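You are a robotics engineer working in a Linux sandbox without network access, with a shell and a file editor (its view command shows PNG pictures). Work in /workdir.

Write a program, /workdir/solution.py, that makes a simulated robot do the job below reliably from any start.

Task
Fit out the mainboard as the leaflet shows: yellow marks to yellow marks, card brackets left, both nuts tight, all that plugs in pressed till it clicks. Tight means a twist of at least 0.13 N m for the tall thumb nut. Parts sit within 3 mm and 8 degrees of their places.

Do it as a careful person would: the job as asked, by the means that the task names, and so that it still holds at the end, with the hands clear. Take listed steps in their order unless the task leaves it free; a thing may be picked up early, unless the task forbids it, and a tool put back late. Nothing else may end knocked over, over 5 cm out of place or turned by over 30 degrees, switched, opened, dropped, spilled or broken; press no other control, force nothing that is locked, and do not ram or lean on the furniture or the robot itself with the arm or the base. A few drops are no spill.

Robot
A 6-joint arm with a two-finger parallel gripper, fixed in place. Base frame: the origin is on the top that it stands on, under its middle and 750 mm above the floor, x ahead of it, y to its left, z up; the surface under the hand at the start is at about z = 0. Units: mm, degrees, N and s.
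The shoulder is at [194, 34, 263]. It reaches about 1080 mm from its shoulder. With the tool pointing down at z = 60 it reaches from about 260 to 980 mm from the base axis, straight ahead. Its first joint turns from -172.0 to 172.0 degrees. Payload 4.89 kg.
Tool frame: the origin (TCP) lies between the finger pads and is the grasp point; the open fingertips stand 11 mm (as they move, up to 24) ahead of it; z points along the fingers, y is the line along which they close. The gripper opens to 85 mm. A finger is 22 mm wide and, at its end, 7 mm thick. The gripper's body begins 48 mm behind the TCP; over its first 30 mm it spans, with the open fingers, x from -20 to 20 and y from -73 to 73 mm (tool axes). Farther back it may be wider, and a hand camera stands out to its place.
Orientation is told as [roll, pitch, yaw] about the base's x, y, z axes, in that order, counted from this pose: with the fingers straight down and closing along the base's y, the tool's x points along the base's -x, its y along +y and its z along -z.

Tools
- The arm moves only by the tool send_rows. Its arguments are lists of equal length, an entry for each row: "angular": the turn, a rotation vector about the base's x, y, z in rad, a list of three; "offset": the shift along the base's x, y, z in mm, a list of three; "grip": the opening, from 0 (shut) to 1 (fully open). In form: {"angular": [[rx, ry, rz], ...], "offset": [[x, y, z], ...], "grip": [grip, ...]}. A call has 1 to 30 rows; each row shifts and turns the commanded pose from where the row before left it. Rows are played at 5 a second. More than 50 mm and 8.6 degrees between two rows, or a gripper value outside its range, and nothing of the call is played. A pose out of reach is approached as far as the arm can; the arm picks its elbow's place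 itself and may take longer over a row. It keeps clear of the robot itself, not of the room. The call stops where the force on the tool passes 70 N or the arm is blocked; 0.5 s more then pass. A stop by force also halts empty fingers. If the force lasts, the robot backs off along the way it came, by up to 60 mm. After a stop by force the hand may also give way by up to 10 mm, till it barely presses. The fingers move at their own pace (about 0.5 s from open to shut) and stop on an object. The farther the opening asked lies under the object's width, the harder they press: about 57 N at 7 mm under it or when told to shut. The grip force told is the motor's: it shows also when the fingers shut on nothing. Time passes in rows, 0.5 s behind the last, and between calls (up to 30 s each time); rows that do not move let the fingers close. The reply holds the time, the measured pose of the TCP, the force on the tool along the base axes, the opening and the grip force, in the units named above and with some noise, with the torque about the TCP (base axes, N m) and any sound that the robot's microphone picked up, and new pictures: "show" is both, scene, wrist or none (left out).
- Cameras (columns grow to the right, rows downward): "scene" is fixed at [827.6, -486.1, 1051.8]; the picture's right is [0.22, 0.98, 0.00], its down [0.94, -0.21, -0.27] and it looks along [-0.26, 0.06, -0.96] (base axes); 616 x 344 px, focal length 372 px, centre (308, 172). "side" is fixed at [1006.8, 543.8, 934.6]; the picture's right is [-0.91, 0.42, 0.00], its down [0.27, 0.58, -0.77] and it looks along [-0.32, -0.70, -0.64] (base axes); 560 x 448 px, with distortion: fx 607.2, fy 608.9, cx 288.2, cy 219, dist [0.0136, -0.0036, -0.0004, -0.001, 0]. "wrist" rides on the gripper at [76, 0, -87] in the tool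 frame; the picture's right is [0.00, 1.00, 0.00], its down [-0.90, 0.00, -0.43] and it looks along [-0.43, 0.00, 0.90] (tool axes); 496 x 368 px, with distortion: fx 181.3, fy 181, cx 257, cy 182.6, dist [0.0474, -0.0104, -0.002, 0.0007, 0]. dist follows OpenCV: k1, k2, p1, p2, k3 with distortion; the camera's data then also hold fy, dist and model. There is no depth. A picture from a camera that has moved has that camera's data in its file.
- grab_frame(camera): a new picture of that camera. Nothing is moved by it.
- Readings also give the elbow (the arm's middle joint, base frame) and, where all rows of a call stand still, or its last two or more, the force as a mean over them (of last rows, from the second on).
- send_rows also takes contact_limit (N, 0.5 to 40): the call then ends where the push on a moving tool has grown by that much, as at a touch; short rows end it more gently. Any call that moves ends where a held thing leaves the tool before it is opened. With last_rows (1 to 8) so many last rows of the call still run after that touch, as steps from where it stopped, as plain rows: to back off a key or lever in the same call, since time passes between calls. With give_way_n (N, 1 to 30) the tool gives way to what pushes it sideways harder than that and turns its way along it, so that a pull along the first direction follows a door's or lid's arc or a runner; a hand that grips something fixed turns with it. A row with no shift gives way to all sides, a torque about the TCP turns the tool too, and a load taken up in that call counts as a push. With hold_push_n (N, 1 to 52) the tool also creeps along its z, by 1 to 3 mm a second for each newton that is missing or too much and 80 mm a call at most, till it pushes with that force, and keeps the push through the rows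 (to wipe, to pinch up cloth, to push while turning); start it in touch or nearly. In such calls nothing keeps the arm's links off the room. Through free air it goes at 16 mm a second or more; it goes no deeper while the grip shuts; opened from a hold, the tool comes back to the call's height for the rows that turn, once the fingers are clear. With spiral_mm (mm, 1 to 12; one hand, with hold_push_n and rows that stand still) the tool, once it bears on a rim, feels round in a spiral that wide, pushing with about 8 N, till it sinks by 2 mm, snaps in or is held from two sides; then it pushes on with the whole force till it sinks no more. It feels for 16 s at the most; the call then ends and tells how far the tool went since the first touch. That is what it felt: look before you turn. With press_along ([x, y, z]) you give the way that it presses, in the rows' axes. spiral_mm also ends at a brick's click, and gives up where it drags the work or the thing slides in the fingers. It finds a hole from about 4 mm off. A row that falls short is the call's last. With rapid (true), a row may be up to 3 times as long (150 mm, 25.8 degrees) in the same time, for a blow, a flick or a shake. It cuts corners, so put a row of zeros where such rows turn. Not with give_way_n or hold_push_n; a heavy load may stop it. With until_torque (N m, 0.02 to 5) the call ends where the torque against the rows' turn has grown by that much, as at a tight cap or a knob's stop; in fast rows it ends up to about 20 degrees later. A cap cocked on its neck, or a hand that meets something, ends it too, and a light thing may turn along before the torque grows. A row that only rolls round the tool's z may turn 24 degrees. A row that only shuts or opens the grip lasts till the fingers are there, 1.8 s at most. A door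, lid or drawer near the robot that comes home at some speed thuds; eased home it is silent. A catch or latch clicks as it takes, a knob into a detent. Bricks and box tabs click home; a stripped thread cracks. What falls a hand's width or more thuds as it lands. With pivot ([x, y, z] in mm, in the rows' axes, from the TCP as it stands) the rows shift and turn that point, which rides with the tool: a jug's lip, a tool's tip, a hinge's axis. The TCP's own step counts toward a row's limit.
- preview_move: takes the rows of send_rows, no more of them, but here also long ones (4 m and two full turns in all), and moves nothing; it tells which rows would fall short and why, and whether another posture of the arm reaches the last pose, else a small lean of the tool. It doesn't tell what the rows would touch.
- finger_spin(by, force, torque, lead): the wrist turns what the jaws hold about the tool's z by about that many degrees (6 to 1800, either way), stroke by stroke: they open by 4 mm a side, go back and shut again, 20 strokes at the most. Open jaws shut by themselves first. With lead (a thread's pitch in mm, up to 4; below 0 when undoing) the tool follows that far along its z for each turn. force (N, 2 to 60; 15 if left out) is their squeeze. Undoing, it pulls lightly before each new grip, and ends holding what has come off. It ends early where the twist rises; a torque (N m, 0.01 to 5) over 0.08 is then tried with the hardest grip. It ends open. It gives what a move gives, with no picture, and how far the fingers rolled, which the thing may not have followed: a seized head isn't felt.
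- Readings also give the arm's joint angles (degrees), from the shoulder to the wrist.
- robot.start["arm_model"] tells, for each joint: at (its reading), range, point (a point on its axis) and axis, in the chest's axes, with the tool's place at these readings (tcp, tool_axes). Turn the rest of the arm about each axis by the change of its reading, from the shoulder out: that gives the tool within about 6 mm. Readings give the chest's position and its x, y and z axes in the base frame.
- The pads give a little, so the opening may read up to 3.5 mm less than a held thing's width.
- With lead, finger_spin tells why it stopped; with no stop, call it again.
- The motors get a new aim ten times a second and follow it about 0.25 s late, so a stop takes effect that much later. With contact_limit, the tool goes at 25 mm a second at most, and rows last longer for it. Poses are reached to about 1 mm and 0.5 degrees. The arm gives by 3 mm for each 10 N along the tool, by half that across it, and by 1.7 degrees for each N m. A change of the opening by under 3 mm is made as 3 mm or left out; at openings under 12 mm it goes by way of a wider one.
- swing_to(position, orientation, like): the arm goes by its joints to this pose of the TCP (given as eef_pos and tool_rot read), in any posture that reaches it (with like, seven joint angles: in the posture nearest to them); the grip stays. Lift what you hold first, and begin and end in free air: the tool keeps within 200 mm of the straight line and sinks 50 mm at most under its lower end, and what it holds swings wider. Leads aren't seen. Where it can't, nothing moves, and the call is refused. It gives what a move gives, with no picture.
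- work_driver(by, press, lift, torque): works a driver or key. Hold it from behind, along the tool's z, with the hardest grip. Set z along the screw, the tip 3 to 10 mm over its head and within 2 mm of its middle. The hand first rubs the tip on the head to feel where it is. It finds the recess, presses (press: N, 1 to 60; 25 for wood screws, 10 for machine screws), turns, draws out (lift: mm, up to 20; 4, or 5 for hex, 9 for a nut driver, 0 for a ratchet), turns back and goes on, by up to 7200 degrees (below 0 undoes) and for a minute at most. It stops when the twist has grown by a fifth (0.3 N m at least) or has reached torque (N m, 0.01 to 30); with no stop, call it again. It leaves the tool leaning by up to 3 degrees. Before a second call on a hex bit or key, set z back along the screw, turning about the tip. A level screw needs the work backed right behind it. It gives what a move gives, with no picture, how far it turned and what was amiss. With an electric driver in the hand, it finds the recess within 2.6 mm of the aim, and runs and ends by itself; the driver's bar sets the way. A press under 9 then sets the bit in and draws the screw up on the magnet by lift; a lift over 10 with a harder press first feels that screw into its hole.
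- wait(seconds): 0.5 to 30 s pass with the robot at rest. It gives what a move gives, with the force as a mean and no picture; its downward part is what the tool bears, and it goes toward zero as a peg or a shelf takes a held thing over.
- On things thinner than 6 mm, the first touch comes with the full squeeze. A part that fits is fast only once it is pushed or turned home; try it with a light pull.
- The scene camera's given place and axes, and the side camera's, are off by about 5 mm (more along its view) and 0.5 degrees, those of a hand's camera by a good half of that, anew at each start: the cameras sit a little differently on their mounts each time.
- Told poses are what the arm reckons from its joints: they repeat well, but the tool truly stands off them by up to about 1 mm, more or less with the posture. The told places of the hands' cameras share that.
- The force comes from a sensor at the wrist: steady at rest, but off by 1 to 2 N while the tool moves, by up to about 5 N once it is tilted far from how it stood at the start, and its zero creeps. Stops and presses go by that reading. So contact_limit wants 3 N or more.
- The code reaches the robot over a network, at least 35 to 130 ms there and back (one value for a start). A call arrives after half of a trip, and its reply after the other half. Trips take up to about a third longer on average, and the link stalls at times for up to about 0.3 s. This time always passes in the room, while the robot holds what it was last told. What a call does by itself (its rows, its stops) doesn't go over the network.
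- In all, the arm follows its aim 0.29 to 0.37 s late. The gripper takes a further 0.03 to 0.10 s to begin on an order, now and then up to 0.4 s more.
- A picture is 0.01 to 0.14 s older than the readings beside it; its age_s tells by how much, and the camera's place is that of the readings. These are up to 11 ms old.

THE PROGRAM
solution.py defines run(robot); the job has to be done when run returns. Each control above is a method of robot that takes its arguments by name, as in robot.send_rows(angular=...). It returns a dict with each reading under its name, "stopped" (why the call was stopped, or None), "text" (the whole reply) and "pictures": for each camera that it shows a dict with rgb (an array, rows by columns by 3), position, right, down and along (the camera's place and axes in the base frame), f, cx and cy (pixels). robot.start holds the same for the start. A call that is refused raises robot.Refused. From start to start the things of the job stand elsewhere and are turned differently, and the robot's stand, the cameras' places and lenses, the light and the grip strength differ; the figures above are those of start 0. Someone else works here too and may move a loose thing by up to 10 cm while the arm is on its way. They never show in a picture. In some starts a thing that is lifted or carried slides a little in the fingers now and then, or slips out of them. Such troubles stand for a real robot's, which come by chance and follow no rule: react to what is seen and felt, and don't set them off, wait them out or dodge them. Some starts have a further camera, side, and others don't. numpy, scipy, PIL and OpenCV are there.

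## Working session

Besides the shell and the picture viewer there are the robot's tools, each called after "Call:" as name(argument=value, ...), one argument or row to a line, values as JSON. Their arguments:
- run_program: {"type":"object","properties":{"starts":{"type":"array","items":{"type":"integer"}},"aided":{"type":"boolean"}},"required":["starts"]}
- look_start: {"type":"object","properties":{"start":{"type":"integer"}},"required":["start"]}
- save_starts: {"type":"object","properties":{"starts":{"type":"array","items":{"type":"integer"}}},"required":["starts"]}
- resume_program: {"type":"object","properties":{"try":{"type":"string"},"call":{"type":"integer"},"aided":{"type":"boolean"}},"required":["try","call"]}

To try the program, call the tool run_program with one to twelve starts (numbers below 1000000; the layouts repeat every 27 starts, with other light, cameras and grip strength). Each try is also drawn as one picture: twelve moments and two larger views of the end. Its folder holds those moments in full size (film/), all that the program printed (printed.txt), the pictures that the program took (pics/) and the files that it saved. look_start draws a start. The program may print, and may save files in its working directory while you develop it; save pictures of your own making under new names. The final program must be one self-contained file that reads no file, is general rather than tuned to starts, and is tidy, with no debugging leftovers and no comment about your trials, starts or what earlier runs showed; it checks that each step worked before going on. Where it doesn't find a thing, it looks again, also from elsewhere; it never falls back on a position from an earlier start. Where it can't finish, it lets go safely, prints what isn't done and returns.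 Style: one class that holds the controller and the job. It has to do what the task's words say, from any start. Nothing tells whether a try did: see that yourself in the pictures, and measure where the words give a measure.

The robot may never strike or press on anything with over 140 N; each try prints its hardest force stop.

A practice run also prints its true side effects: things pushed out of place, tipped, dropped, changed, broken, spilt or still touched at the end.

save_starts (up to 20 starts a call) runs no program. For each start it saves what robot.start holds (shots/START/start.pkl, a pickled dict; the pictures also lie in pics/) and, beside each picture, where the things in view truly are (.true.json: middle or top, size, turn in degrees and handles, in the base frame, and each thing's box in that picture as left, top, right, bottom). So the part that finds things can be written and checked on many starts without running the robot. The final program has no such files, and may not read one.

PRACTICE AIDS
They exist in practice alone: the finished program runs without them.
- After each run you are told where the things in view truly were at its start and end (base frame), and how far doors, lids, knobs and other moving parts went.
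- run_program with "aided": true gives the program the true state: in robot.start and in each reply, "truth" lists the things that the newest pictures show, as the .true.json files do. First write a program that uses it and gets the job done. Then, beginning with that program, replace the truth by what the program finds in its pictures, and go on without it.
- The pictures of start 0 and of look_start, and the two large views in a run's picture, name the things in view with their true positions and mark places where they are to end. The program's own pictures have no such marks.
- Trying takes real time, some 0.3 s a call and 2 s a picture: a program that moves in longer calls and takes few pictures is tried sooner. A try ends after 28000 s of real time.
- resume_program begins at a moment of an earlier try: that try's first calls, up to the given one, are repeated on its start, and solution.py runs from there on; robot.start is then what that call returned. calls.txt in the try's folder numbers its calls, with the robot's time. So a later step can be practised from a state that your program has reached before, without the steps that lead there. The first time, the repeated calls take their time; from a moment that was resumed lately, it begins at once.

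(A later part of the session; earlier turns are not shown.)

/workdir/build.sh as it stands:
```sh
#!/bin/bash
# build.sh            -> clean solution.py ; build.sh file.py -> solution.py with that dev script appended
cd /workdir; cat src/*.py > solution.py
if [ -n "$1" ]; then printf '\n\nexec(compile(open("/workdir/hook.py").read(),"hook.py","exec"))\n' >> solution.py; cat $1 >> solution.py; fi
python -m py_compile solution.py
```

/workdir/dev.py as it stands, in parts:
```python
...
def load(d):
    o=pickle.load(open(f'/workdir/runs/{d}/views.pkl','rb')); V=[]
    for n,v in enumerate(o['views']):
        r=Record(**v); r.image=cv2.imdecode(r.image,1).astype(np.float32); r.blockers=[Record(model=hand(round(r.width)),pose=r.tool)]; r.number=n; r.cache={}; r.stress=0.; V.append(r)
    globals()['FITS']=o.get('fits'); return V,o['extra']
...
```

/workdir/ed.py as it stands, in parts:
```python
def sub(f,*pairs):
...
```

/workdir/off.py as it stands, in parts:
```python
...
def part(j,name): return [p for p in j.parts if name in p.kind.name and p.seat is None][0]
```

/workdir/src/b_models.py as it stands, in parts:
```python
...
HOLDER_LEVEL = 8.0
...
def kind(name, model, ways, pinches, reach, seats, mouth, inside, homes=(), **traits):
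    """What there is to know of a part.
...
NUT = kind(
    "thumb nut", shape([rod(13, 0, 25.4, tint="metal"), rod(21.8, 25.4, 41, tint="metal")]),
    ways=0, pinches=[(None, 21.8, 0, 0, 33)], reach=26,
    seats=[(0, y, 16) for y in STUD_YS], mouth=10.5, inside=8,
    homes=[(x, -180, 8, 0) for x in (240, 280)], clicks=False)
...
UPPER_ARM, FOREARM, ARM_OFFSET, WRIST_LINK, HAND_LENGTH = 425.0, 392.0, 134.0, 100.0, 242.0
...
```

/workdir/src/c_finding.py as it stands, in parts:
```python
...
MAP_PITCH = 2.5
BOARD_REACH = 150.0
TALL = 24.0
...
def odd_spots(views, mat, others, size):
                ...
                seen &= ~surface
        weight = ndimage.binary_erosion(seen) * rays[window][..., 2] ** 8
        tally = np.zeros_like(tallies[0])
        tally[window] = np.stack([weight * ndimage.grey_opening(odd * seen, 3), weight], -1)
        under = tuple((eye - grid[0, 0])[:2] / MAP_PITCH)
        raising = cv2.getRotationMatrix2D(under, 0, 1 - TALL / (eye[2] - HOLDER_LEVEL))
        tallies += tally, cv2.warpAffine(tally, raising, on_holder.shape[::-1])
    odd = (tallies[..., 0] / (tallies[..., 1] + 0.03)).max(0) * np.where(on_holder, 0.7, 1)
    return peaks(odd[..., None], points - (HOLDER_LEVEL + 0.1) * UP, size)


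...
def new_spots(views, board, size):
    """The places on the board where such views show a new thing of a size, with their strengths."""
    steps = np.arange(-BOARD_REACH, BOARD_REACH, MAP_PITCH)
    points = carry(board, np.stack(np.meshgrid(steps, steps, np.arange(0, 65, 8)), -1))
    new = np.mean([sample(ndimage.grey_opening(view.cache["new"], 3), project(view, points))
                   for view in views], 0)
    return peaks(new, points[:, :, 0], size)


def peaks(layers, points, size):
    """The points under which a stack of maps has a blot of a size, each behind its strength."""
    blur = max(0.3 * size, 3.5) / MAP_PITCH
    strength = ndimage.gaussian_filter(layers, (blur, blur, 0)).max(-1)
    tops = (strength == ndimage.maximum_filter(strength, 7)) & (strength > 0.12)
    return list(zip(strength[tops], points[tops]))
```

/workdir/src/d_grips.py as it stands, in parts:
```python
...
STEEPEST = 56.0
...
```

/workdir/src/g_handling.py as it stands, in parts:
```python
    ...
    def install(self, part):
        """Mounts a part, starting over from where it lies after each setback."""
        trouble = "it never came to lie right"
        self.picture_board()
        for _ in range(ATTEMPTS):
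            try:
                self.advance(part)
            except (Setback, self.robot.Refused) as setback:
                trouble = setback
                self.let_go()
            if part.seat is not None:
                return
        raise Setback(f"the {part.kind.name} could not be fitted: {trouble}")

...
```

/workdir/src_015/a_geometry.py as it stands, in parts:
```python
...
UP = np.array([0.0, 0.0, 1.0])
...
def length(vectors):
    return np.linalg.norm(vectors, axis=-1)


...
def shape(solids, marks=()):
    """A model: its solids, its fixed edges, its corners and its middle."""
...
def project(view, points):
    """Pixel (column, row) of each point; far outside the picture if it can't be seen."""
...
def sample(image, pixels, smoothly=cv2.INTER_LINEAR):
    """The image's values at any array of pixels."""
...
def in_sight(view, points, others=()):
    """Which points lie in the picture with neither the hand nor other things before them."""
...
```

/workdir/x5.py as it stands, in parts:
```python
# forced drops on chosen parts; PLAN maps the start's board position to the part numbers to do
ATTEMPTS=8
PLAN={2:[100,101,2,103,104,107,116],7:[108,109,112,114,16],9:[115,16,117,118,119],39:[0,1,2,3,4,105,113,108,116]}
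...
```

```bash
cd /workdir; cat ed.py; cat off.py; cat t28.py; cat t29.py; ls runs; ls runs/015_start2; cat lg.py; cat sf.py
```

```text
def sub(f,*pairs):
    f='/workdir/src/'+f+'.py' if '.' not in f else f
    s=open(f).read()
    for a,b in pairs:
        if isinstance(a,tuple):
            i=s.index(a[0]); k=s.index(a[1],i) if a[1] else len(s); s=s[:i]+b+s[k:]
        else:
            assert s.count(a)==1,(s.count(a),a); s=s.replace(a,b)
    open(f,'w').write(s)
from dev import *
import os
START=load('009_start0')[1]['start']
def state(d,call=None):
    fs=sorted(glob.glob(f'/workdir/runs/{d}/states/*.pkl'),key=lambda f:int(os.path.basename(f)[:-4]))
    f=fs[-1] if call is None else [f for f in fs if int(os.path.basename(f)[:-4])>=call][0]
    s=pickle.load(open(f,'rb')); K={k.name:k for k in LEAFLET_ORDER}; j=MainboardJob(Record(start=START))
    j.parts=[Record(kind=K[p['name']],model=K[p['name']].model,**{k:v for k,v in p.items() if k!='name'}) for p in s.pop('_parts')]; j.board.pose=s.pop('_board'); s.pop('_held')
    j.__dict__.update(s); j.furnish(j.mat); j.tool=j.aim; return j
def part(j,name): return [p for p in j.parts if name in p.kind.name and p.seat is None][0]
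"t28.py RUN PART v0 v1 : look_for on stored views; inspect uses whichever later stored views are nearest"
from off import *
import dev
d,name,a,b=sys.argv[1],sys.argv[2],int(sys.argv[3]),int(sys.argv[4])
V,x=load(d); v=V[a]; j=state(d); j.board.pose=v.board; j.furnish(v.mat)
for p,P in zip(j.parts,v.poses):
    p.pose=P; p.pressed=False; p.shoves=0; p.duds=[]; p.fumbles=[]
lost=[p for p in j.parts if name in p.kind.name and p.pose is None]; print(len(lost),'lost',[t for t in v.truth or [] if name in t['name']][:1])
p=lost[0]; p.last_seen=shift(*np.mean([on_level(q,[q.centre],20)[0] for q in V[a:a+1]],0))
views=V[a:b+1]
_s=dev.search; out=[]
def search(views,model,poses,*a,**k):
    t=time.time(); f=_s(views,model,poses,*a,**k); print(f'  search n{len(poses)} {carry(inverse(j.mat)@f.pose,model.middle).round()} lean {lean(f.pose):.0f} merit {f.merit:.2f} s{f.score:.2f} e{f.edges:.2f} c{f.colours:.2f} rests {j.rests(p.kind,f.pose,p)} {time.time()-t:.0f}s',flush=True); return f
dev.search=search
def insp(p,pose,known=False):
    f=_s(nearest(views,carry(pose,p.model.middle),3),p.model,[pose],lattice(0,1),LOOSE,j.others(p)); print('INSPECT',carry(inverse(j.mat)@pose,p.model.middle).round(),round(lean(pose)),round(f.merit,2)); p.pose=pose; out.append(pose); return f.merit
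j.inspect=insp
t=time.time(); j.look_for([p],views); print('->',None if p.pose is None else (carry(inverse(j.mat),centre(p)).round(),round(lean(p.pose))),f'{time.time()-t:.0f}s')
if p.pose is not None: grid([overlay(q,[(p.model,p.pose)],centre(p),p.model.radius*1.5+5,size=320) for q in views[:4]],4,f'v/{d}.png')
from off import *
def changes(view, before, level):
    grid = np.stack(np.meshgrid(*map(np.arange, view.image.shape[1::-1])), -1)
    pixels = project(before, on_level(view, grid, level)).reshape(grid.shape)
    now, then = (cv2.GaussianBlur(image, (0, 0), 0.8)
                 for image in (view.image, sample(before.image, pixels, cv2.INTER_CUBIC)))
    shade = np.clip((now * then).sum(-1) / (then * then + 1).sum(-1), 0.8, 1.03)
    slack = 5 + 0.02 * length(then) + 0.5 * length(np.hypot(*np.gradient(then, axis=(0, 1))))
    return np.clip(length(now - shade[..., None] * then) / slack - 1, 0, 1)
if __name__=='__main__':
    ims=[]
    for d,a,b in (('014_start5',12,124),('014_start5',15,127),('013_start10',137,165),('014_start12',104,120)):
        V,x=load(d); j=state(d)
        for k in (a,b): V[k].pose=V[k].told@j.mount
        c=changes(V[b],V[a],j.board.pose[2,3]+5); ims+=[u8(V[b]),np.uint8(np.dstack([c]*3)*255)]
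    grid(ims,4,'v/ch.png')
002_start1
004_start0
005_start6
006_start6
007_start6
008_start1
008_start10
008_start3
009_start0
009_start12
009_start13
009_start14
009_start17
009_start20
009_start25
009_start31
009_start34
009_start5
010_start0
010_start6
011_start6
012_start6
013_start1
013_start10
013_start16
013_start17
014_start101
014_start12
014_start3
014_start5
015_start2
015_start39
015_start7
015_start9
calls.txt
film
film.png
log.txt
pics
printed.txt
solution.py
states
views.pkl
"lg.py RUNGLOB PATTERN [level]: compact log of the sections whose title matches; level 0 key lines, 1 with fits, 2 all"
import sys,re,glob
lev=int(sys.argv[3]) if len(sys.argv)>3 else 1; lim=int(sys.argv[4]) if len(sys.argv)>4 else 10**6
def short(l):
    l=re.sub(r""",? ?'stopped in row \d+': .*$""",'',l.rstrip()); l=re.sub(r"'the tool went since the first touch': \[[^\]]*\],?",'',l)
    l=re.sub(r"""\{?,? ?"joints allow a turn[^\]]*\]\}?""",'',l); l=re.sub(r"\{?'mean force': \[[^\]]*\],?",'',l)
    l=re.sub(r"stopped in row (\d+): the force on the tool changed.*?got",r'TOUCH',l); l=re.sub(r"stopped in row \d+: it sank and bears.*?measured one",'SANK',l)
    l=re.sub(r"; the commanded pose.*?(measured one|tool got)",'',l); l=l.replace("'contact_limit'",'cl').replace("'hold_push_n'",'push').replace("'spiral_mm'",'sp').replace('-> None','').replace("'heard'",'HEARD')
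    l=re.sub(r' T \[[^\]]*\]','',l); l=re.sub(r'(\d\.\d)\d+(?=[ ,\]}])',r'\1',l) if 'score' not in l else re.sub(r'\[[^\]v]*,[^\]]*,[^\]]*,[^\]]*,[^\]]*,[^\]]*\]',lambda m:re.sub(r'(\d\.\d)\d+',r'\1',m.group(0)),l)
    l=re.sub(r'^\[(\d+) \d+s\]',r'\1',l); l=re.sub(r' +',' ',l).replace(', ',',').replace('[ ','[').replace(' ]',']').replace('score ','s').replace('merit ','m').replace('seen ','n').replace('search ','#')
    l=l.replace('{cl: 4} -> TOUCH','touch').replace('REL ','').replace('known True','K').replace('known False','').replace('TRUE-EST','TE').replace('-0.0','0').replace('-0. ','0 ').replace('0.0','0').replace('clicked','cl')
    return l.rstrip(' ,}')
for f in sorted(glob.glob(f'/workdir/runs/{sys.argv[1]}/log.txt')):
    on=sys.argv[2]=='start'; print('#####',f.split('/')[-2]); n=0
    for l in open(f):
        if '=====' in l: on=re.search(sys.argv[2],l.split('=====')[1]) is not None; n=0
        if not on: continue
        if lev<2 and (l.split('] ',1)[-1].startswith('clock') or re.search(r'\]\s+\{\} -> None',l) and 'heard' not in l or 'STATE' in l or '> insert' in l or re.search(r'fit \d+ board',l) or '< pick' in l or '> release' in l or '> let_go' in l or '> mount_part' in l or ("{'contact_limit': 6} -> None" in l)): continue
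        if lev<1 and re.search(r'\]\s+(search|fit) \d',l): continue
        n+=1
        if n<=lim: print(short(l)[:200])
"sf.py out cols run:fit[,fit..] ... : overlay of fits (magenta = fitted, red = start with suffix s, none with suffix n)"
from dev import *
import dev
ims=[]
for a in sys.argv[3:]:
    d,ks=a.split(':'); d=glob.glob(f'runs/{d}')[0][5:]; V,x=load(d); F=dev.FITS
    for k in ks.split(','):
        vi=0
        if '.' in k: k,vi=k.split('.'); vi=int(vi)
        mode=k[-1] if k[-1] in 'sn' else ''; f=F[int(k.rstrip('sn'))]; m=([q.model for q in LEAFLET_ORDER if q.name==f['kind']]+[BOARD])[0]; v=V[f['views'][vi]]
        P=f['start'] if mode=='s' else f['pose']
        ims.append(label(overlay(v,[] if mode=='n' else [(m,P)],carry(f['start'] if mode else P,m.middle),m.radius*1.3+5,size=int(1280/int(sys.argv[2]))),f"{d[4:]} {k} {f['score']:.2f}"))
grid(ims,int(sys.argv[2]),f'v/{sys.argv[1]}.png')
```

```bash
cd /workdir; cat > tmp/e1.py <<'E'
from ed import sub
sub('c_finding',
('''    new = np.mean([sample(ndimage.grey_opening(view.cache["new"], 3), project(view, points))
                   for view in views], 0)
    return peaks(new, points[:, :, 0], size)
''','''    seen = [in_sight(view, points.reshape(-1, 3)).reshape(points.shape[:-1]) for view in views]
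    new = [sample(ndimage.grey_opening(view.cache["new"], 3), project(view, points)) for view in views]
    return peaks(np.mean(np.multiply(new, seen), 0), points[:, :, 0], size, 0.25)
'''),
('''    return peaks(odd[..., None], points - (HOLDER_LEVEL + 0.1) * UP, size)''','''    return peaks(odd[..., None], points - (HOLDER_LEVEL + 0.1) * UP, size, 0.12)'''),
('''def peaks(layers, points, size):''','''def peaks(layers, points, size, least):'''),
('''    tops = (strength == ndimage.maximum_filter(strength, 7)) & (strength > 0.12)
''','''    strength += 0.05 * ndimage.gaussian_filter(strength, 2 * blur)
    tops = (strength == ndimage.maximum_filter(strength, 7)) & (strength > least)
'''),
('BOARD_REACH = 150.0','BOARD_REACH = 145.0'))
E
python tmp/e1.py; ./build.sh; cat dev.py | head -60; grep -n "forced\|FORCED\|look_from\|find_again" runs/015_start*/log.txt | head -20
```

```text
"offline helpers on top of src/"
import glob, pickle, sys, time
exec(compile(''.join(open(f).read() for f in sorted(glob.glob('/workdir/src/*.py'))),'/workdir/solution.py','exec'))
mkview=make_view
def overlay(view,items,t=None,half=None,size=480,gamma=.8,others=()):
    if t is None: m,P=items[0]; t=carry(P,m.middle); half=half or m.radius*1.15+3
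    t=np.array(t,float)
    uv=project(view,t); d=(t-view.pose[:3,3])@view.pose[:3,2]; s=size/(2*half*view.focal[0]/d)
    M=np.array([[s,0,size/2-s*uv[0]],[0,s,size/2-s*uv[1]]])
    im=cv2.warpAffine(view.image,M,(size,size),flags=cv2.INTER_CUBIC); im=(255*(np.clip(im,0,255)/255)**gamma).astype(np.uint8)
    for k,(m,P) in enumerate(items):
        e=visible_edges(view,m,P,others)
        for q in project(view,carry(P,e[:,:3])):
            q=(q-uv)*s+size/2
            if np.abs(q).max()<5000: cv2.circle(im,(int(q[0]*8),int(q[1]*8)),10 if size>300 else 6,[(255,0,255),(255,0,0),(0,255,255)][k%3],-1,cv2.LINE_AA,3)
    return im
def grid(ims,n,name):
    ims=list(ims)
    while len(ims)%n: ims.append(ims[0]*0)
    cv2.imwrite(name,np.vstack([np.hstack(ims[i:i+n]) for i in range(0,len(ims),n)])[...,::-1])
def label(im,t,y=16):
    im=np.ascontiguousarray(im); cv2.putText(im,str(t),(4,y),0,.5,(0,0,0),3); cv2.putText(im,str(t),(4,y),0,.5,(255,255,0),1); return im
def desc(T): 
    return f"{np.round(T[:3,3],2)} yaw {heading(T[:3,0]):.1f} lean {lean(T):.1f}"
def load(d):
    o=pickle.load(open(f'/workdir/runs/{d}/views.pkl','rb')); V=[]
    for n,v in enumerate(o['views']):
        r=Record(**v); r.image=cv2.imdecode(r.image,1).astype(np.float32); r.blockers=[Record(model=hand(round(r.width)),pose=r.tool)]; r.number=n; r.cache={}; r.stress=0.; V.append(r)
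    globals()['FITS']=o.get('fits'); return V,o['extra']
u8=lambda v:np.clip(v.image,0,255).astype(np.uint8)
SURVEYS=['008_start1','008_start3','008_start10']+[f'009_start{s}' for s in (0,5,12,13,17,20,25,31,34,14)]
T=lambda m,p:Record(model=m,pose=p)

def ortho(v,P,x0,x1,y0,y1,z,res=.25,tick=10):
    g=np.stack(np.meshgrid(np.arange(x0,x1,res),np.arange(y1,y0,-res),[float(z)]),-1)[:,:,0]
    im=np.clip(sample(v.image,project(v,carry(P,g)),cv2.INTER_CUBIC),0,255); im=np.ascontiguousarray((255*(im/255)**.8).astype(np.uint8))
    for x in np.arange(np.ceil(x0/tick)*tick,x1,tick):
        c=int((x-x0)/res); cv2.line(im,(c,0),(c,6),(255,0,255)); cv2.putText(im,f'{x:.0f}',(c-10,18),0,.33,(255,0,255))
    for y in np.arange(np.ceil(y0/tick)*tick,y1,tick):
        c=int((y1-y)/res); cv2.line(im,(0,c),(6,c),(255,0,255)); cv2.putText(im,f'{y:.0f}',(8,c+4),0,.33,(255,0,255))
    return im
runs/015_start2/log.txt:163:[53 162s] FORCED DROP processor [-203.  -34.   56.]
runs/015_start2/log.txt:169:[56 166s] > find_again processor
runs/015_start7/log.txt:157:[53 158s] FORCED DROP memory stick [-31.  48.  76.]
runs/015_start7/log.txt:163:[56 162s] > find_again memory stick
runs/015_start7/log.txt:191:[69 223s] > find_again memory stick
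runs/015_start7/log.txt:218:[81 293s] > find_again memory stick
runs/015_start7/log.txt:260:[103 398s] > find_again memory stick
runs/015_start7/log.txt:327:[136 547s] > find_again memory stick
runs/015_start9/log.txt:158:[50 143s] FORCED DROP power switch [ 390. -140.   55.]
runs/015_start9/log.txt:164:[53 147s] > find_again power switch
```

```bash
cd /workdir; python lg.py '015_start7' 'memory' 0 | cut -c1-170 | head -90
```

```text
##### 015_start7
45 ===== memory stick
47 < plan_for cpu 41
47 > pick memory stick at [242.8 45.1 25.8] lean 0 tilt 0 w 6.8 area 341 room 34.0
53 FORCED DROP memory stick [-31. 48. 76.]
54 SETBACK the held thing left the tool
56 > find_again memory stick
58 > inspect memory stick at [20.1 46.3 25.5] lean 66
63 < inspect 0.8 lean 66 TE [0.6 0.4 0.8] tilt 65 yaw 90 (est 90)
63 < plan_for cpu 77
63 > pick memory stick at [20.1 46.3 26.2] lean 66 tilt 24 ROUGH w 28.5 area 44 room 2.5
67 {} -> stopped in row 3: the held thing left the tool [1.7 94.4 33.5] [65.4 0.1 -0.2] F [-0.1,1.4,-1.2] w 0
67 SETBACK stopped in row 3: the held thing left the tool
69 > find_again memory stick
71 > inspect memory stick at [24.2 47. 25.] lean 62
76 < inspect 0.8 lean 61 TE [0.2 0.3 0.3] tilt 61 yaw 94.0 (est 94)
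76 < plan_for cpu 118
76 > pick memory stick at [24.2 47. 25.7] lean 61 tilt 29 ROUGH w 28.5 area 44 room 1.1
79 SETBACK the grip has the wrong width
81 > find_again memory stick
83 > inspect memory stick at [26.5 46.4 25.7] lean 60
88 < inspect 0.8 lean 59 TE [0.7 0.1 0.5] tilt 60 yaw 96.0 (est 96)
88 < plan_for cpu 157
88 > shove memory stick
90 {cl: 5} [511.4,-307.5,54.7] F [-2.8,-0.9,-0.9] w 0
91 {cl: 12} -> TOUCH [522.5,-311.6,56.4] F [-1.8,0,1.5] w 0
93 > inspect memory stick at [24.2 39.9 28.1] lean 59
98 < inspect 0.8 lean 61 TE [0.6 0. 0.4] tilt 61 yaw 94.0 (est 94)
98 < plan_for cpu 170
98 > pick memory stick at [24.5 43.3 25.5] lean 61 tilt 29 ROUGH w 28.5 area 44 room 0.9
101 SETBACK the grip has the wrong width
103 > find_again memory stick
105 > inspect memory stick at [27.3 41.7 24.7] lean 66
110 < inspect 0.8 lean 66 TE [0 0.3 -0.] tilt 65 yaw 96.0 (est 96)
110 < plan_for cpu 213
110 > pick memory stick at [27.2 41.7 25.] lean 66 tilt 28 ROUGH w 28.5 area 16 room 1.1
114 > set_down at [197.7 -10. 3.4] lean 90 w 29.2
115 inhand 94 memory stick v [81] s0.74 n234 [0.4,0,0.4,-0.2,-0.8,-0.6] lean 89.8
117 {cl: 3.5} -> TOUCH [57.8 256.0 -13.7] [90. -0.3 0.5] F [-2.1,0.7,-0.4] w 29.2
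119 > inspect memory stick at [180.1 -10. 4.] lean 90
122 < inspect 0.8 lean 90 TE [0. -0.6 0.8] tilt 90 yaw -175.0 (est -80)
122 < plan_for cpu 217
122 > pick memory stick at [180.1 -9.3 3.1] lean 90 tilt 36 w 35.5 area 6 room 0.9
126 > set_down at [162.2 -10. 66.5] lean 90 w 36.0
128 inhand 97 memory stick v [86] s0.78 n224 [0,0,-1.8,-0.1,-0.5,0] lean 90.2
130 {cl: 3.5} -> TOUCH [629.6,-169.4,89.6] F [-8.3,0.8,0.5] w 28.8
132 > inspect memory stick at [180.1 -10.4 66.5] lean 90 K
135 < inspect 00
135 SETBACK it did not stay where it was put
136 > find_again memory stick
138 > inspect memory stick at [162.9 63.5 10.4] lean 88
141 < inspect 0.7 lean 91 TE [0.2 0.3 -0.4] tilt 90 yaw 174.0 (est 27)
141 < plan_for cpu 300
141 > pick memory stick at [166.2 62.9 4.3] lean 91 tilt 15 ROUGH w 28.5 area 16 room 4.5
145 > set_down at [197.7 -10. 3.4] lean 90 w 28.8
146 inhand 109 memory stick v [96] s0.82 n160 [-1.0,0,-0.7,0,0.5,0] lean 90
148 {cl: 3.5} -> TOUCH [607.3,-172.9,36.1] F [1.7,0.5,1.1] w 28.8
150 > inspect memory stick at [180.2 -9.8 3.6] lean 90
153 < inspect 0.8 lean 90 TE [-0.1 0.2 0.5] tilt 90 yaw -175.0 (est 140)
153 SETBACK the memory stick could not be fitted: it did not stay where it was put
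154 Traceback (most recent call last):
 File "solution.py",line 2176,in run
 save_state(j); save_views()
 ~~~~~~~~~~^^^
 File "hook.py",line 96,in save_state
_pickle.PicklingError: Can't pickle <class '<run_path>.Solid'>: import of module '<run_path>' failed
```

```bash
cd /workdir; python - <<'E'
import pickle
s=pickle.load(open('shots/0/start.pkl','rb')); print(s['arm_model'])
E
cat t26.py; cat t25.py; cat dr.py
```

```text
{'at': [-75.61, 2.64, 0.0, 101.17, 103.87, 90.02, -75.58], 'range': [[-170.0, 170.0], [-95.0, 112.0], [0.0, 0.0], [2.0, 164.0], [-66.0, 273.0], [-170.0, 170.0], [-175.0, 175.0]], 'point': [[60.0, 0.0, 0.0], [193.7, 34.3, 0.0], [193.7, 34.3, 0.0], [71.6, -17.2, 424.6], [166.3, -385.9, 331.0], [289.3, -354.4, 331.0], [314.1, -451.3, 231.1]], 'axis': [[0.0, 0.0, 1.0], [0.9686, 0.2486, 0.0], [0.0, 0.0, 0.0], [0.9686, 0.2486, 0.0], [-0.9686, -0.2486, 0.0], [-0.2486, 0.9686, -0.0009], [-0.0002, -0.001, -1.0]], 'slides': [False, False, False, False, False, False, False], 'tcp': [314.1, -451.5, 89.0], 'tool_axes': [[-1.0, 0.0005, 0.0002], [0.0005, 1.0, -0.001], [-0.0002, -0.001, -1.0]]}
from t25 import *
for key in sys.argv[1:]:
    j,p=case(key); t=time.time(); h=f'{key} {p.kind.name[:7]} {where(j,p)} L{lean(p.pose):.0f}'; ok,o=chain(j,p); print('ok ' if ok else 'BAD',h,o,f'{time.time()-t:.0f}s',flush=True)
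"t25.py NAMES STRIDE SURVEY...: recovery chains from stored landings, with physics for releases and pushes"
from dr import *
def push(j,p,plan):
    W=World(j,p,0); W.put(p.pose); d=W.d; T0=plan.tool
    d.qpos[7:]=np.r_[T0[:3,3]/1000,quat(T0)]; d.mocap_quat[0]=quat(T0); n=int(length(plan.step)/25*1000)
    for k in range(n):
        d.mocap_pos[0]=(T0[:3,3]+plan.step*k/n)/1000; mujoco.mj_step(W.m,d)
        if np.abs(d.efc_force[:3]).max()>12: break
    return drop(j,p,W.pose())
def chain(j,p,most=7):
    o=''; p.shoves=0; rng=np.random.default_rng(1)
    for k in range(most):
        k=p.kind
        if k.proud and is_at(k,p.pose,j.board.pose@k.seats[0],5,15): return True,o+' press'
        plan=j.plan_for(p)
        if not plan:
            try: plan=j.plan_shove(p)
            except Setback: return False,o+' NOWAY'
            c=centre(p); p.shoves+=1; p.pose=upright(p.kind,push(j,p,plan)); o+=f' P{length(plan.step):.0f}/{length(centre(p)-c):.0f}'; continue
        g=plan.grip; a,b=p.pose@g.pose,plan.goal.pose@g.pose; j.tool=j.aim=b
        w='M' if plan.goal.seat is not None else 'R' if g.rough else 'S'
        o+=f' {w}[{180-lean(a):.0f}>{180-lean(b):.0f}'+(f' m{g.merit:.1f}]' if g.rough else f' a{len(pad_contact(p.model,g.pose,g.width))/4:.0f}]')
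        if j.way_out(a,g.opening).room<.3: o+='!in'
        if w=='M': return True,o
        p.pose=upright(p.kind,drop(j,p,plan.goal.pose,w=rng.normal(0,.02,3))); o+=f'L{lean(p.pose):.0f}'
    return False,o+' LOOP'
if __name__=='__main__':
    names=[n for n in sys.argv[1].split(',') if n]; st=int(sys.argv[2])
    for n,(key,j,p) in enumerate(cases(names,[int(a) for a in sys.argv[3:]])):
        if n%st: continue
        t=time.time(); h=f'{key} {p.kind.name[:7]} {where(j,p)} L{lean(p.pose):.0f}'; ok,o=chain(j,p); print('ok ' if ok else 'BAD',h,o,f'{time.time()-t:.0f}s',flush=True)
"access to the stored landings"
import t11
from phys import *
from collections import Counter,defaultdict
JOBS={}
def cases(names=(),svs=(0,1,2,3,4,5,7,9)):
    for sv in svs:
        for k,c in enumerate(pickle.load(open(f'tmp/drops_{sv}.pkl','rb'))):
            if sv not in JOBS: JOBS[sv]=t11.scene(SURVEYS[sv])
            j=JOBS[sv]; p=j.parts[c['n']]
            if names and not any(n in p.kind.name for n in names): continue
            for q,P,s in zip(j.parts,c['poses'],c['seats']): q.pose,q.seat=P,s
            p.pose=upright(p.kind,c['pose']); j.aim=j.tool=c['tool']; j.held=None
            yield f'{sv}.{k}',j,p
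def case(key):
    for k,j,p in cases(svs=[int(key.split('.')[0])]):
        if k==key: return j,p
def where(j,p):
    c=carry(inverse(j.mat),centre(p)); b=carry(inverse(j.board.pose),centre(p)); low=carry(inverse(j.mat)@p.pose,p.model.corners)[:,2].min()
    return 'board' if np.abs(b[:2]).max()<135 else 'table' if low<-2 else 'mat' if low<2 else 'holder'
def slant(p): return np.degrees(np.arccos(np.abs(p.pose[2,:3]).max())) if p.kind.ways and not p.kind.play else abs(wrap(lean(p.pose),90))
```

```bash
cd /workdir; cat > tmp/e2.py <<'E'
from ed import sub
sub('d_grips',
('''    most = 1 if mounting and kind is NUT else 28 if mounting and not kind.bladed else STEEPEST
''','''    steepest = 90.5 if kind.model.radius > 60 and kind.bladed else STEEPEST
    most = steepest if not mounting else STEEPEST if kind.bladed else 1 if kind is NUT else 28
'''),
('if first > STEEPEST or last > most:','if first > steepest or last > most:'))
sub('g_handling',
('grip.merit += min(grip.room, 4) + 1.5 * np.log(min(area, 100)) - swing / 400','grip.merit += min(grip.room, 4) + 1.5 * np.log(min(area, 100)) - 30 / area - swing / 400'))
sub('b_models',
('''    spare = min(UPPER_ARM + FOREARM - span, span - 240, 175 - abs(roll), length(wrist[:2]) - 210)
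''','''    spare = min(UPPER_ARM + FOREARM - span, span - 240, 175 - abs(roll), length(wrist[:2]) - 210,
                250 * (0.9 - abs(forward @ sideways)))
'''))
E
python tmp/e2.py; export OMP_NUM_THREADS=1; (timeout 500 python t25.py memory 3 0 1 > tmp/a.txt 2>&1 &  timeout 500 python t25.py card 3 0 1 > tmp/b.txt 2>&1; wait); cat tmp/a.txt tmp/b.txt
```

```text
ok  0.40 memory  mat L108  S[21>81 a15]L90 M[78>12 a297] 13s
ok  0.43 memory  board L90  S[41>48 a22]L90 M[42>48 a242] 11s
ok  0.46 memory  holder L90  S[27>63 a23]L90 M[39>51 a245] 15s
ok  0.49 memory  board L99  S[42>45 a12]L90 M[42>48 a242] 10s
ok  0.52 memory  board L59  R[42>30 m0.4]L90 S[9>81 a30]L90 M[54>36 a246] 26s
ok  0.55 memory  board L89  S[39>27 a38]L90 M[69>21 a273] 22s
ok  1.46 memory  mat L90  S[9>81 a30]L90 M[60>30 a254] 9s
ok  1.49 memory  mat L86  S[19>63 a33]L90 M[57>33 a250] 9s
ok  1.52 memory  board L104  P56/52 S[22>66 a34]L90 M[78>12 a297] 40s
ok  1.55 memory  board L83  S[36>54 a17]L90 M[57>33 a250] 12s
ok  1.58 memory  board L129  S[68>12 a147]L90 M[66>24 a265] 23s
ok  0.88 graphic mat L69  S[29>69 a23]L90 M[51>39 a438] 8s
ok  0.91 graphic mat L2  M[2>0 a506] 2s
ok  0.94 sound c board L22  M[26>30 a27] 3s
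ok  0.97 network board L18  R[30>35 m3.4]L90 R[0>6 m5.5]L90 S[45>51 a26]L90 M[51>39 a438] 19s
ok  1.88 graphic holder L88  S[38>48 a35]L90 M[60>30 a441] 4s
ok  1.91 graphic mat L78  S[21>75 a26]L90 M[60>30 a441] 8s
ok  1.94 sound c board L117  R[15>42 m2.9]L90 S[58>36 a27]L90 M[60>30 a441] 16s
BAD 1.97 network table L110  P16/7 P16/6 P46/35 P16/1 P16/8 P16/1 P16/2 LOOP 42s
```

```bash
cd /workdir; python - <<'E'
from ed import sub
sub('x5.py',('ATTEMPTS=8','ATTEMPTS=9'),(('PLAN={','\nimport os'),'PLAN={4:[108,116,112,109],8:[117,118,114,119],11:[0,101,2,103,104,105,107,113],15:[16,112,110,119,116]}'))
sub('g_handling',('''                trouble = setback
''','''                trouble = setback
                print(f"Setback with the {part.kind.name}: {setback}.")
'''))
E
./build.sh x5.py; cp -r src src_016
```

```text
(no output)
```

Call:
run_program(
  starts=[4,8,11,15],
  aided=true,
)

```text
start 4: the program ran to its end; ended at 641 s after 224 calls; force stops 0; side effects: none; picture: runs/016_start4/film.png
truly, at the start (base frame, mm): mainboard middle [596.0, -350.0, 28.0], turned 90.0 degrees; processor middle [711.0, -679.0, 26.0], turned 180.0 degrees; socket frame middle [711.0, -620.0, 27.0], turned 90.0 degrees; heat sink middle [781.0, -440.0, 22.0], turned 180.0 degrees; spacer middle [825.0, -210.0, 13.0], turned -163.0 degrees; spacer middle [639.0, -179.0, 13.0], turned 168.0 degrees; memory stick middle [551.0, -107.0, 32.0], turned 90.0 degrees; memory stick middle [551.0, -69.0, 32.0], turned 90.0 degrees; memory stick middle [551.0, -31.0, 32.0], turned 90.0 degrees; memory stick middle [551.0, 7.0, 32.0], turned 90.0 degrees; graphics card middle [496.0, -651.0, 52.0], turned 90.0 degrees; sound card middle [552.0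, -663.0, 52.0], turned 90.0 degrees; network card middle [607.0, -683.0, 52.0], turned 90.0 degrees; beeper middle [727.0, 74.0, 13.0], turned 141.0 degrees; power switch middle [539.0, 124.0, 8.0], turned 48.0 degrees; boot stick middle [686.0, -35.0, 36.0], turned 90.0 degrees
truly, at the end (base frame, mm): mainboard middle [596.0, -350.0, 28.0], turned 90.0 degrees; processor middle [711.0, -679.0, 26.0], turned -180.0 degrees; socket frame middle [711.0, -620.0, 27.0], turned 90.0 degrees; heat sink middle [781.0, -440.0, 22.0], turned -180.0 degrees; spacer middle [825.0, -210.0, 13.0], turned -163.0 degrees; spacer middle [639.0, -179.0, 13.0], turned 168.0 degrees; memory stick middle [548.0, -408.0, 41.0], turned 90.0 degrees; memory stick middle [548.0, -434.0, 41.0], turned 90.0 degrees; memory stick middle [551.0, -32.0, 32.0], turned 90.0 degrees; memory stick middle [551.0, 6.0, 32.0], turned 90.0 degrees; graphics card middle [496.0, -651.0, 52.0], turned 90.0 degrees; sound card middle [552.0, -663.0, 52.0], turned 90.0 degrees; network card middle [607.0, -683.0, 52.0], turned 90.0 degrees; beeper middle [700.0, -278.0, 33.0], turned -94.0 degrees; power switch middle [539.0, 124.0, 8.0], turned 48.0 degrees; boot stick middle [686.0, -35.0, 36.0], turned 90.0 degrees
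Setback with the memory stick: the held thing left the tool.
Setback with the beeper: the held thing left the tool.
Setback with the coin cell: the held thing left the tool.
Setback with the memory stick: the held thing left the tool.

start 8: the program ran to its end; ended at 3541 s after 669 calls; force stops 0; side effects: none; picture: runs/016_start8/film.png
truly, at the start (base frame, mm): mainboard middle [546.0, -400.0, 28.0], turned 90.0 degrees; processor middle [661.0, -729.0, 26.0], turned -180.0 degrees; socket frame middle [661.0, -670.0, 27.0], turned 90.0 degrees; heat sink middle [731.0, -490.0, 22.0], turned -180.0 degrees; spacer middle [552.0, -219.0, 13.0], turned 115.0 degrees; spacer middle [453.0, -219.0, 13.0], turned 60.0 degrees; memory stick middle [501.0, -157.0, 32.0], turned 90.0 degrees; memory stick middle [501.0, -119.0, 32.0], turned 90.0 degrees; memory stick middle [501.0, -81.0, 32.0], turned 90.0 degrees; memory stick middle [501.0, -43.0, 32.0], turned 90.0 degrees; graphics card middle [446.0, -701.0, 52.0], turned 90.0 degrees; sound card middle [502.0, -713.0, 52.0], turned 90.0 degrees; network card middle [557.0, -733.0, 52.0], turned 90.0 degrees; beeper middle [771.0, -161.0, 13.0], turned 168.0 degrees; power switch middle [486.0, 40.0, 13.0], turned -63.0 degrees; boot stick middle [636.0, -85.0, 36.0], turned 90.0 degrees
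truly, at the end (base frame, mm): mainboard middle [547.0, -400.0, 28.0], turned 90.0 degrees; processor middle [662.0, -729.0, 26.0], turned -180.0 degrees; socket frame middle [662.0, -670.0, 27.0], turned 90.0 degrees; heat sink middle [753.0, -524.0, 22.0], turned -179.0 degrees; spacer middle [552.0, -219.0, 13.0], turned 115.0 degrees; spacer middle [453.0, -219.0, 13.0], turned 60.0 degrees; memory stick middle [502.0, -157.0, 32.0], turned 90.0 degrees; memory stick middle [502.0, -119.0, 32.0], turned 90.0 degrees; memory stick middle [502.0, -81.0, 32.0], turned 90.0 degrees; memory stick middle [502.0, -43.0, 32.0], turned 90.0 degrees; graphics card middle [593.0, -444.0, 61.0], turned 90.0 degrees; sound card middle [770.0, -92.0, 20.0], turned 155.0 degrees; network card middle [660.0, -476.0, 61.0], turned 90.0 degrees; beeper middle [771.0, -161.0, 14.0], turned 168.0 degrees; power switch middle [487.0, 40.0, 13.0], turned -63.0 degrees; boot stick middle [605.0, -294.0, 45.0], turned 89.0 degrees
Setback with the graphics card: the held thing left the tool.
Setback with the sound card: the held thing left the tool.
Setback with the sound card: it did not stay where it was put.
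Setback with the sound card: it was not found.
Setback with the sound card: it was not found.
Setback with the sound card: it was not found.
Setback with the sound card: it was not found.
Setback with the sound card: it was not found.
Setback with the sound card: it was not found.
Setback with the sound card: it was not found.
FAILED the sound card could not be fitted: it was not found
Setback with the boot stick: the held thing left the tool.
Setback with the boot stick: it is not home.
Setback with the network card: the held thing left the tool.

start 11: the program ran to its end; ended at 82 s after 27 calls; force stops 0; side effects: none; picture: runs/016_start11/film.png
truly, at the start (base frame, mm): mainboard middle [575.0, -312.0, 28.0], turned 87.0 degrees; processor middle [711.0, -679.0, 26.0], turned -180.0 degrees; socket frame middle [711.0, -620.0, 27.0], turned 90.0 degrees; heat sink middle [781.0, -440.0, 22.0], turned -180.0 degrees; spacer middle [739.0, -142.0, 13.0], turned -13.0 degrees; spacer middle [749.0, -244.0, 13.0], turned -162.0 degrees; memory stick middle [551.0, -107.0, 32.0], turned 90.0 degrees; memory stick middle [551.0, -69.0, 32.0], turned 90.0 degrees; memory stick middle [551.0, -31.0, 32.0], turned 90.0 degrees; memory stick middle [551.0, 7.0, 32.0], turned 90.0 degrees; graphics card middle [496.0, -651.0, 52.0], turned 90.0 degrees; sound card middle [552.0, -663.0, 52.0], turned 90.0 degrees; network card middle [607.0, -683.0, 52.0], turned 90.0 degrees; beeper middle [658.0, 20.0, 13.0], turned -114.0 degrees; power switch middle [611.0, 149.0, 7.0], turned -166.0 degrees; boot stick middle [686.0, -35.0, 36.0], turned 90.0 degrees
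truly, at the end (base frame, mm): mainboard middle [575.0, -312.0, 28.0], turned 87.0 degrees; processor middle [711.0, -679.0, 26.0], turned -180.0 degrees; socket frame middle [711.0, -620.0, 27.0], turned 90.0 degrees; heat sink middle [781.0, -440.0, 22.0], turned -180.0 degrees; spacer middle [739.0, -142.0, 13.0], turned -13.0 degrees; spacer middle [749.0, -244.0, 13.0], turned -162.0 degrees; memory stick middle [551.0, -107.0, 32.0], turned 90.0 degrees; memory stick middle [551.0, -69.0, 32.0], turned 90.0 degrees; memory stick middle [551.0, -31.0, 32.0], turned 90.0 degrees; memory stick middle [551.0, 7.0, 32.0], turned 90.0 degrees; graphics card middle [496.0, -651.0, 52.0], turned 90.0 degrees; sound card middle [552.0, -663.0, 52.0], turned 90.0 degrees; network card middle [607.0, -683.0, 52.0], turned 90.0 degrees; beeper middle [658.0, 20.0, 13.0], turned -114.0 degrees; power switch middle [611.0, 149.0, 7.0], turned -166.0 degrees; boot stick middle [686.0, -35.0, 36.0], turned 90.0 degrees
Traceback (most recent call last):
  File "solution.py", line 2189, in run
    j.get_bearings(); save_state(j)
    ~~~~~~~~~~~~~~^^
  File "solution.py", line 1471, in get_bearings
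    raise Setback("the hand camera could not be calibrated")
<run_path>.Setback: the hand camera could not be calibrated

start 15: the program ran to its end; ended at 857 s after 280 calls; force stops 0; side effects: none; picture: runs/016_start15/film.png
truly, at the start (base frame, mm): mainboard middle [596.0, -355.0, 28.0], turned 90.0 degrees; processor middle [709.0, -685.0, 26.0], turned 180.0 degrees; socket frame middle [710.0, -626.0, 27.0], turned 90.0 degrees; heat sink middle [781.0, -446.0, 22.0], turned 180.0 degrees; spacer middle [467.0, -170.0, 13.0], turned 180.0 degrees; spacer middle [831.0, -316.0, 13.0], turned -76.0 degrees; memory stick middle [552.0, -112.0, 32.0], turned 90.0 degrees; memory stick middle [552.0, -74.0, 32.0], turned 90.0 degrees; memory stick middle [553.0, -36.0, 32.0], turned 90.0 degrees; memory stick middle [553.0, 2.0, 32.0], turned 90.0 degrees; graphics card middle [494.0, -655.0, 52.0], turned 90.0 degrees; sound card middle [550.0, -668.0, 52.0], turned 90.0 degrees; network card middle [605.0, -688.0, 52.0], turned 90.0 degrees; beeper middle [693.0, 17.0, 13.0], turned -178.0 degrees; power switch middle [807.0, 20.0, 13.0], turned -172.0 degrees; boot stick middle [688.0, -41.0, 36.0], turned 90.0 degrees
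truly, at the end (base frame, mm): mainboard middle [611.0, -344.0, 28.0], turned 90.0 degrees; processor middle [710.0, -685.0, 26.0], turned 180.0 degrees; socket frame middle [713.0, -626.0, 27.0], turned 91.0 degrees; heat sink middle [781.0, -446.0, 22.0], turned 180.0 degrees; spacer middle [467.0, -171.0, 13.0], turned 180.0 degrees; spacer middle [831.0, -316.0, 13.0], turned -76.0 degrees; memory stick middle [552.0, -112.0, 32.0], turned 90.0 degrees; memory stick middle [553.0, -74.0, 32.0], turned 90.0 degrees; memory stick middle [563.0, -402.0, 41.0], turned 90.0 degrees; memory stick middle [553.0, 2.0, 32.0], turned 90.0 degrees; graphics card middle [495.0, -656.0, 52.0], turned 90.0 degrees; sound card middle [551.0, -668.0, 52.0], turned 90.0 degrees; network card middle [724.0, -420.0, 61.0], turned 90.0 degrees; beeper middle [716.0, -272.0, 35.0], turned -90.0 degrees; power switch middle [809.0, 22.0, 13.0], turned -168.0 degrees; boot stick middle [688.0, -40.0, 36.0], turned 89.0 degrees
Setback with the beeper: it is not where it was.
Setback with the beeper: the fingers met something.
Setback with the beeper: it is not where it was.
Setback with the beeper: the fingers met something.
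Setback with the beeper: it is not where it was.
Setback with the beeper: the fingers met something.
Setback with the coin cell: the held thing left the tool.
Setback with the memory stick: the held thing left the tool.
Setback with the network card: the held thing left the tool.
Setback with the network card: the grip has the wrong width.
Setback with the beeper: the held thing left the tool.
```

```bash
cd /workdir; python lg.py '016_start11' start 2 | cut -c1-200; python lg.py '016_start4' '.' 0 | cut -c1-170
```

```text
##### 016_start11
1 {} [505.2,174.9,380.6] F [-0.4,-1.1,-0.3] w 85.1
2 {} [635.3,-373.1,369.3] F [-0.4,-0.1,-0.7] w 85.1
2 #0 other v [0] s0.49 n673 m0.18 e0.27 c02 [-1.5,29.5,0,0,0,0.8] lean 0
2 #1 board v [0] s0.33 n1744 m0.13 e0.10 c01 [0.3,-13.1,0,0,0,178.5] lean 0
3 {} [715.9,-221.0,371.0] F [-0.4,-1.0,-0.5] w 85.1
3 #2 other v [1] s0.53 n663 m0.48 e0.31 c0.28 [-11.0,30.7,0,0,0,-0.8] lean 0
3 #3 board v [1] s0.63 n1480 m0.61 e0.31 c0.56 [-1.1,0,0,0,0,-0.2] lean 0
4 {} [650.5,-309.7,60] F [0.7,-0.8,0] w 0
5 touch [650.9,-309.6,46.4] F [0.1,-0.8,0.5] w 0
6 {} [650.5,-309.4,86.4] F [0.4,-0.7,-0.3] w 0
7 {} [571.4,-263.9,101.7] F [0.2,-0.5,-0.1] w 85.1
8 {} [611.9,-305.0,101.6] F [0.3,-0.2,-0.3] w 85.1
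9 {} [570.2,-346.3,101.9] F [0.2,-0.4,-0.3] w 85.1
10 {} [529.4,-304.8,101.6] F [0.6,-0.7,-0.7] w 85.1
11 {} [925.2,124.6,170] F [0.6,-0.7,0] w 85.1
12 {} [736.2,127.3,170.2] F [0.8,-0.8,-0.8] w 85.1
13 {} [546.1,130.4,169.5] F [0.4,-0.6,-0.3] w 85.1
14 {} [543.3,-50.1,169.7] F [0.9,-0.6,-0.1] w 85.1
15 {} [733.1,-52.3,169.3] F [-0.4,-0.5,0.1] w 85.1
16 {} [922.8,-55.1,169.6] F [0.6,0.5,-0.1] w 85.1
17 {} [921.2,-236.0,170.3] F [0,0.3,-0.5] w 85.1
18 {} [730.9,-232.5,170] F [0.8,-1.0,-0.6] w 85.1
19 {} [540.8,-230.2,170.2] F [0.4,-1.1,0.1] w 85.1
20 {} [537.5,-460.3,169.9] F [0.1,-0.5,0.3] w 85.1
21 {} [727.6,-462.5,169.4] F [0,-0.2,0.1] w 85.1
22 {} [842.8,-389.0,169.8] F [-0.1,-1.1,-0.3] w 85.1
23 {} [819.2,-530.6,147.5] F [-0.7,-0.9,0.4] w 85.1
24 {} [807.9,-657.9,146.4] F [-0.6,-0.6,1.5] w 85.1
25 {} [681.3,-612.4,165.2] F [0.3,-0.4,-0.8] w 85.1
26 {} [687.5,-606.8,170.2] F [-0.1,-0.6,-0.8] w 85.1
27 {} [534.7,-669.8,170] F [0.5,-1.0,-1.0] w 85.1
27 calibrated 0.3 [1.4,0.8,0.7,0,-0.4,-0.3] [570.8 -307.4 22.5] yaw 86.7 lean 0
27 SETBACK the hand camera could not be calibrated
27 Traceback (most recent call last):
 File "solution.py",line 2189,in run
 j.get_bearings(); save_state(j)
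 ~~~~~~~~~~~~~~^^
 File "solution.py",line 1471,in get_bearings
 raise Setback("the hand camera could not be calibrated")
<run_path>.Setback: the hand camera could not be calibrated

##### 016_start4
45 ===== memory stick
47 < plan_for cpu 34
47 > pick memory stick at [242.8 45. 25.5] lean 0 tilt 0 w 6.8 area 341 room 33.6
53 FORCED DROP memory stick [-58. 47. 55.]
54 SETBACK the held thing left the tool
56 > find_again memory stick
58 > inspect memory stick at [-82.3 48.9 26.3] lean 90
63 < inspect 0.8 lean 90 TE [0.5 0.3 0.7] tilt 90 yaw -166.0 (est -87)
63 < plan_for cpu 88
63 > pick memory stick at [-82.6 49. 26.1] lean 90 tilt 15 ROUGH w 28.5 area 10 room 4.2
67 > set_down at [-192.8 50. 3.4] lean 90 w 29.2
68 inhand 66 memory stick v [52] s0.67 n184 [-1.8,-0.2,1.5,0.1,0.3,-0.2] lean 89.8
70 {cl: 3.5} -> TOUCH [-2.5 -134.5 -12.5] [0.3 127.5 127.1] F [0.3,1.3,1.6] w 29.2
72 > inspect memory stick at [-174.8 50.4 3.6] lean 90
75 < inspect 0.8 lean 92 TE [0.2 1. 0.6] tilt 90 yaw -172.0 (est 99)
75 < plan_for cpu 97
75 > pick memory stick at [-175.3 49.6 3.2] lean 92 tilt 6 w 35.5 area 30 room 0.3
80 > set_down at [207.7 -10. 66.5] lean 90 w 36.1
82 inhand 69 memory stick v [57] s0.74 n285 [0,-0.3,-0.6,0.2,0,0] lean 90.5
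84 {cl: 3.5} -> TOUCH [626.8,-160.3,84.0] F [3.3,-1.8,-0.2] w 36.1
86 > inspect memory stick at [190.2 -10.1 66.6] lean 90 K
89 < inspect 0.7 lean 90 TE [0.8 0.4 0.8] tilt 90 yaw 1.0 (est 1)
89 < plan_for cpu 101
89 > pick memory stick at [190.3 -9.7 66.] lean 90 tilt 90 w 6.8 area 341 room 5.5
94 inhand 72 memory stick v [62] s0.67 n73 [-0.1,0,-4.5,0,0,0] lean 0.4
96 < line_up [-0.1 0 9.3] [-0.1 0.4 0.]
97 touch [0.5 0.8 3.8] [0. 0.1 0.1] F [0.8,-0.1,-0.3] w 6.9
98 {push: 8.9,sp: 3} [-0.3 0.5 -0.2] [-0.1 -0.7 -0.3] F [7.5,-1.5,-1.2] w 6.9
99 {push: 27.9} [-0.2 0.4 -0.5] [0.2 -0.9 -0.2] F [1.2,5.6,27.5] w 6.9
101 {push: 41.9} [0.6 0.2 -2.9] [0. -0.4 -0.1] F [0.3,6.8,41.7] w 6.9 HEARD: 'snap'
104 < make_sure HOME TE [0.3 0.7 -0.6] tilt 0 yaw 90 (est 90)
104 ===== beeper
106 < plan_for cpu 103
106 > pick beeper at [424.5 -130.8 7.] lean 92 tilt 47 w 15.0 area 62 room 0.9
110 > set_down at [395. -90. 0.4] lean 0 w 14.5
112 FORCED DROP beeper [397. -88. 81.]
113 SETBACK the held thing left the tool
115 > find_again beeper
121 > inspect beeper at [398.1 -90.9 7.7] lean 91
124 < inspect 0.7 lean 91 TE [0.6 0.6 0.7] tilt 91 yaw -37.0 (est 142)
124 < plan_for cpu 107
124 > pick beeper at [398.1 -90.8 7.2] lean 91 tilt 43 w 15.0 area 61 room 0.9
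128 > set_down at [395. -90. 0.1] lean 0 w 14.5
129 inhand 79 beeper v [76] s0.78 n58 [0.2,0.1,-1.4,-0.6,0.8,0] lean 0.8
131 {cl: 3.5} -> TOUCH [700.8,55.0,33.7] F [1.4,-1.3,0.7] w 14.5
133 > inspect beeper at [395. -90.3 10.4] lean 0 K
137 < inspect 0.7 lean 1 TE [0.2 0.5 0.5] tilt 0 yaw 27.0 (est -150)
137 < plan_for cpu 113
137 > pick beeper at [394.3 -90.2 10.4] lean 1 tilt 1 w 15.0 area 69 room 14.7
142 inhand 82 beeper v [81] s0.41 n64 [0,-0.1,0.1,0,0,0] lean 0.1
144 < line_up [-0.4 0 8.1] [-0.1 0.1 0.1]
145 touch [-0.6 -0.4 5.8] [-0.1 0.1 0.1] F [1.0,0.6,0.2] w 14.7
146 {push: 9.2,sp: 3} -> SANK [0.5 1.2 2.2] [-1. 0.2 -0.] F [0.5,-1.5,0.8] w 14.7
147 {push: 28.2} [0.7 1.2 -1.2] [-1. 0.2 -0.] F [-8.8,4.2,28.0] w 14.7 HEARD: 'snap'
150 < make_sure HOME TE [0.7 0.6 -0.7] tilt 0 yaw -94.0 (est 90)
150 ===== coin cell
152 < plan_for cpu 129
152 > pick coin cell at [-208.1 -115.3 19.5] lean 0 tilt 0 w 20 area 24 room 4.0
158 FORCED DROP coin cell [31. -104. 36.]
159 SETBACK the held thing left the tool
161 > find_again coin cell
163 > inspect coin cell at [-24.7 -109.3 17.3] lean 1
168 plus side up True
168 < inspect 0.8 lean 1
168 < plan_for cpu 142
168 > pick coin cell at [-24.7 -108.6 17.7] lean 1 tilt 1 w 20 area 10 room 0.9
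173 inhand 90 coin cell v [93] s0.57 n69 [0,-0.2,-0.1,0,0,0] lean 0.2
176 < line_up [0.5 0 6.6] [-0.1 0.4 -0.1]
177 touch [0.6 0 1.6] [-0.1 0.4 -0.1] F [0.9,0.3,1.2] w 19.1
179 > press_home seat z 24.8 top+tip 51.90
181 touch [700.4,-318.8,54.5] F [0.4,-0.5,0.9] w 0
182 {push: 30.3} [701.1,-318.8,52.8] F [-8.5,5.5,29.0] w 0 HEARD: 'snap'
184 < press_home height 1.2 cl True
184 < make_sure HOME
184 ===== memory stick
186 < plan_for cpu 145
186 > pick memory stick at [280.9 45. 25.5] lean 0 tilt 0 w 6.8 area 341 room 33.7
192 FORCED DROP memory stick [196. 46. 91.]
193 SETBACK the held thing left the tool
195 > find_again memory stick
201 > inspect memory stick at [249.5 45.8 25.3] lean 4
204 < inspect 0.7 lean 5 TE [-0.1 1.1 0.] tilt 4 yaw 90 (est 89)
204 < plan_for cpu 150
204 > pick memory stick at [251.7 45.4 25.9] lean 5 tilt 5 w 6.8 area 341 room 32.8
209 inhand 96 memory stick v [107] s0.57 n80 [0,-0.2,0,0,0.4,0.4] lean 0.5
211 < line_up [0 -0.5 9.4] [0 -0.1 0.1]
212 touch [0 0.2 6.5] [0 -0.1 0.1] F [0.4,0.7,0.1] w 6.9
213 {push: 8.9,sp: 3} -> SANK [-0.1 0.4 5.6] [-0.7 -0.7 0.2] F [2.0,-0.1,1.8] w 6.9
214 {push: 27.9} [0 0.1 1.8] [-0.5 -0.9 0.3] F [-5.0,6.5,27.5] w 6.9
216 {cl: 3.5} -> TOUCH [0 0.1 2.2] [-0.9 -0.9 0.3] F [0.9,-0.7,0.8] w 6.9
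218 {cl: 3.5} -> TOUCH [0 0.2 2.3] [-0.1 -0.9 0.3] F [0.3,0.3,-0.1] w 6.9
219 < is_caught True
220 {push: 41.9} [0.4 -0.1 -1.5] [-0.6 -0.7 0.3] F [-7.9,9.8,41.4] w 6.9 HEARD: 'snap'
223 < make_sure HOME TE [0.3 1.2 -0.6] tilt 0 yaw 90 (est 90)
```

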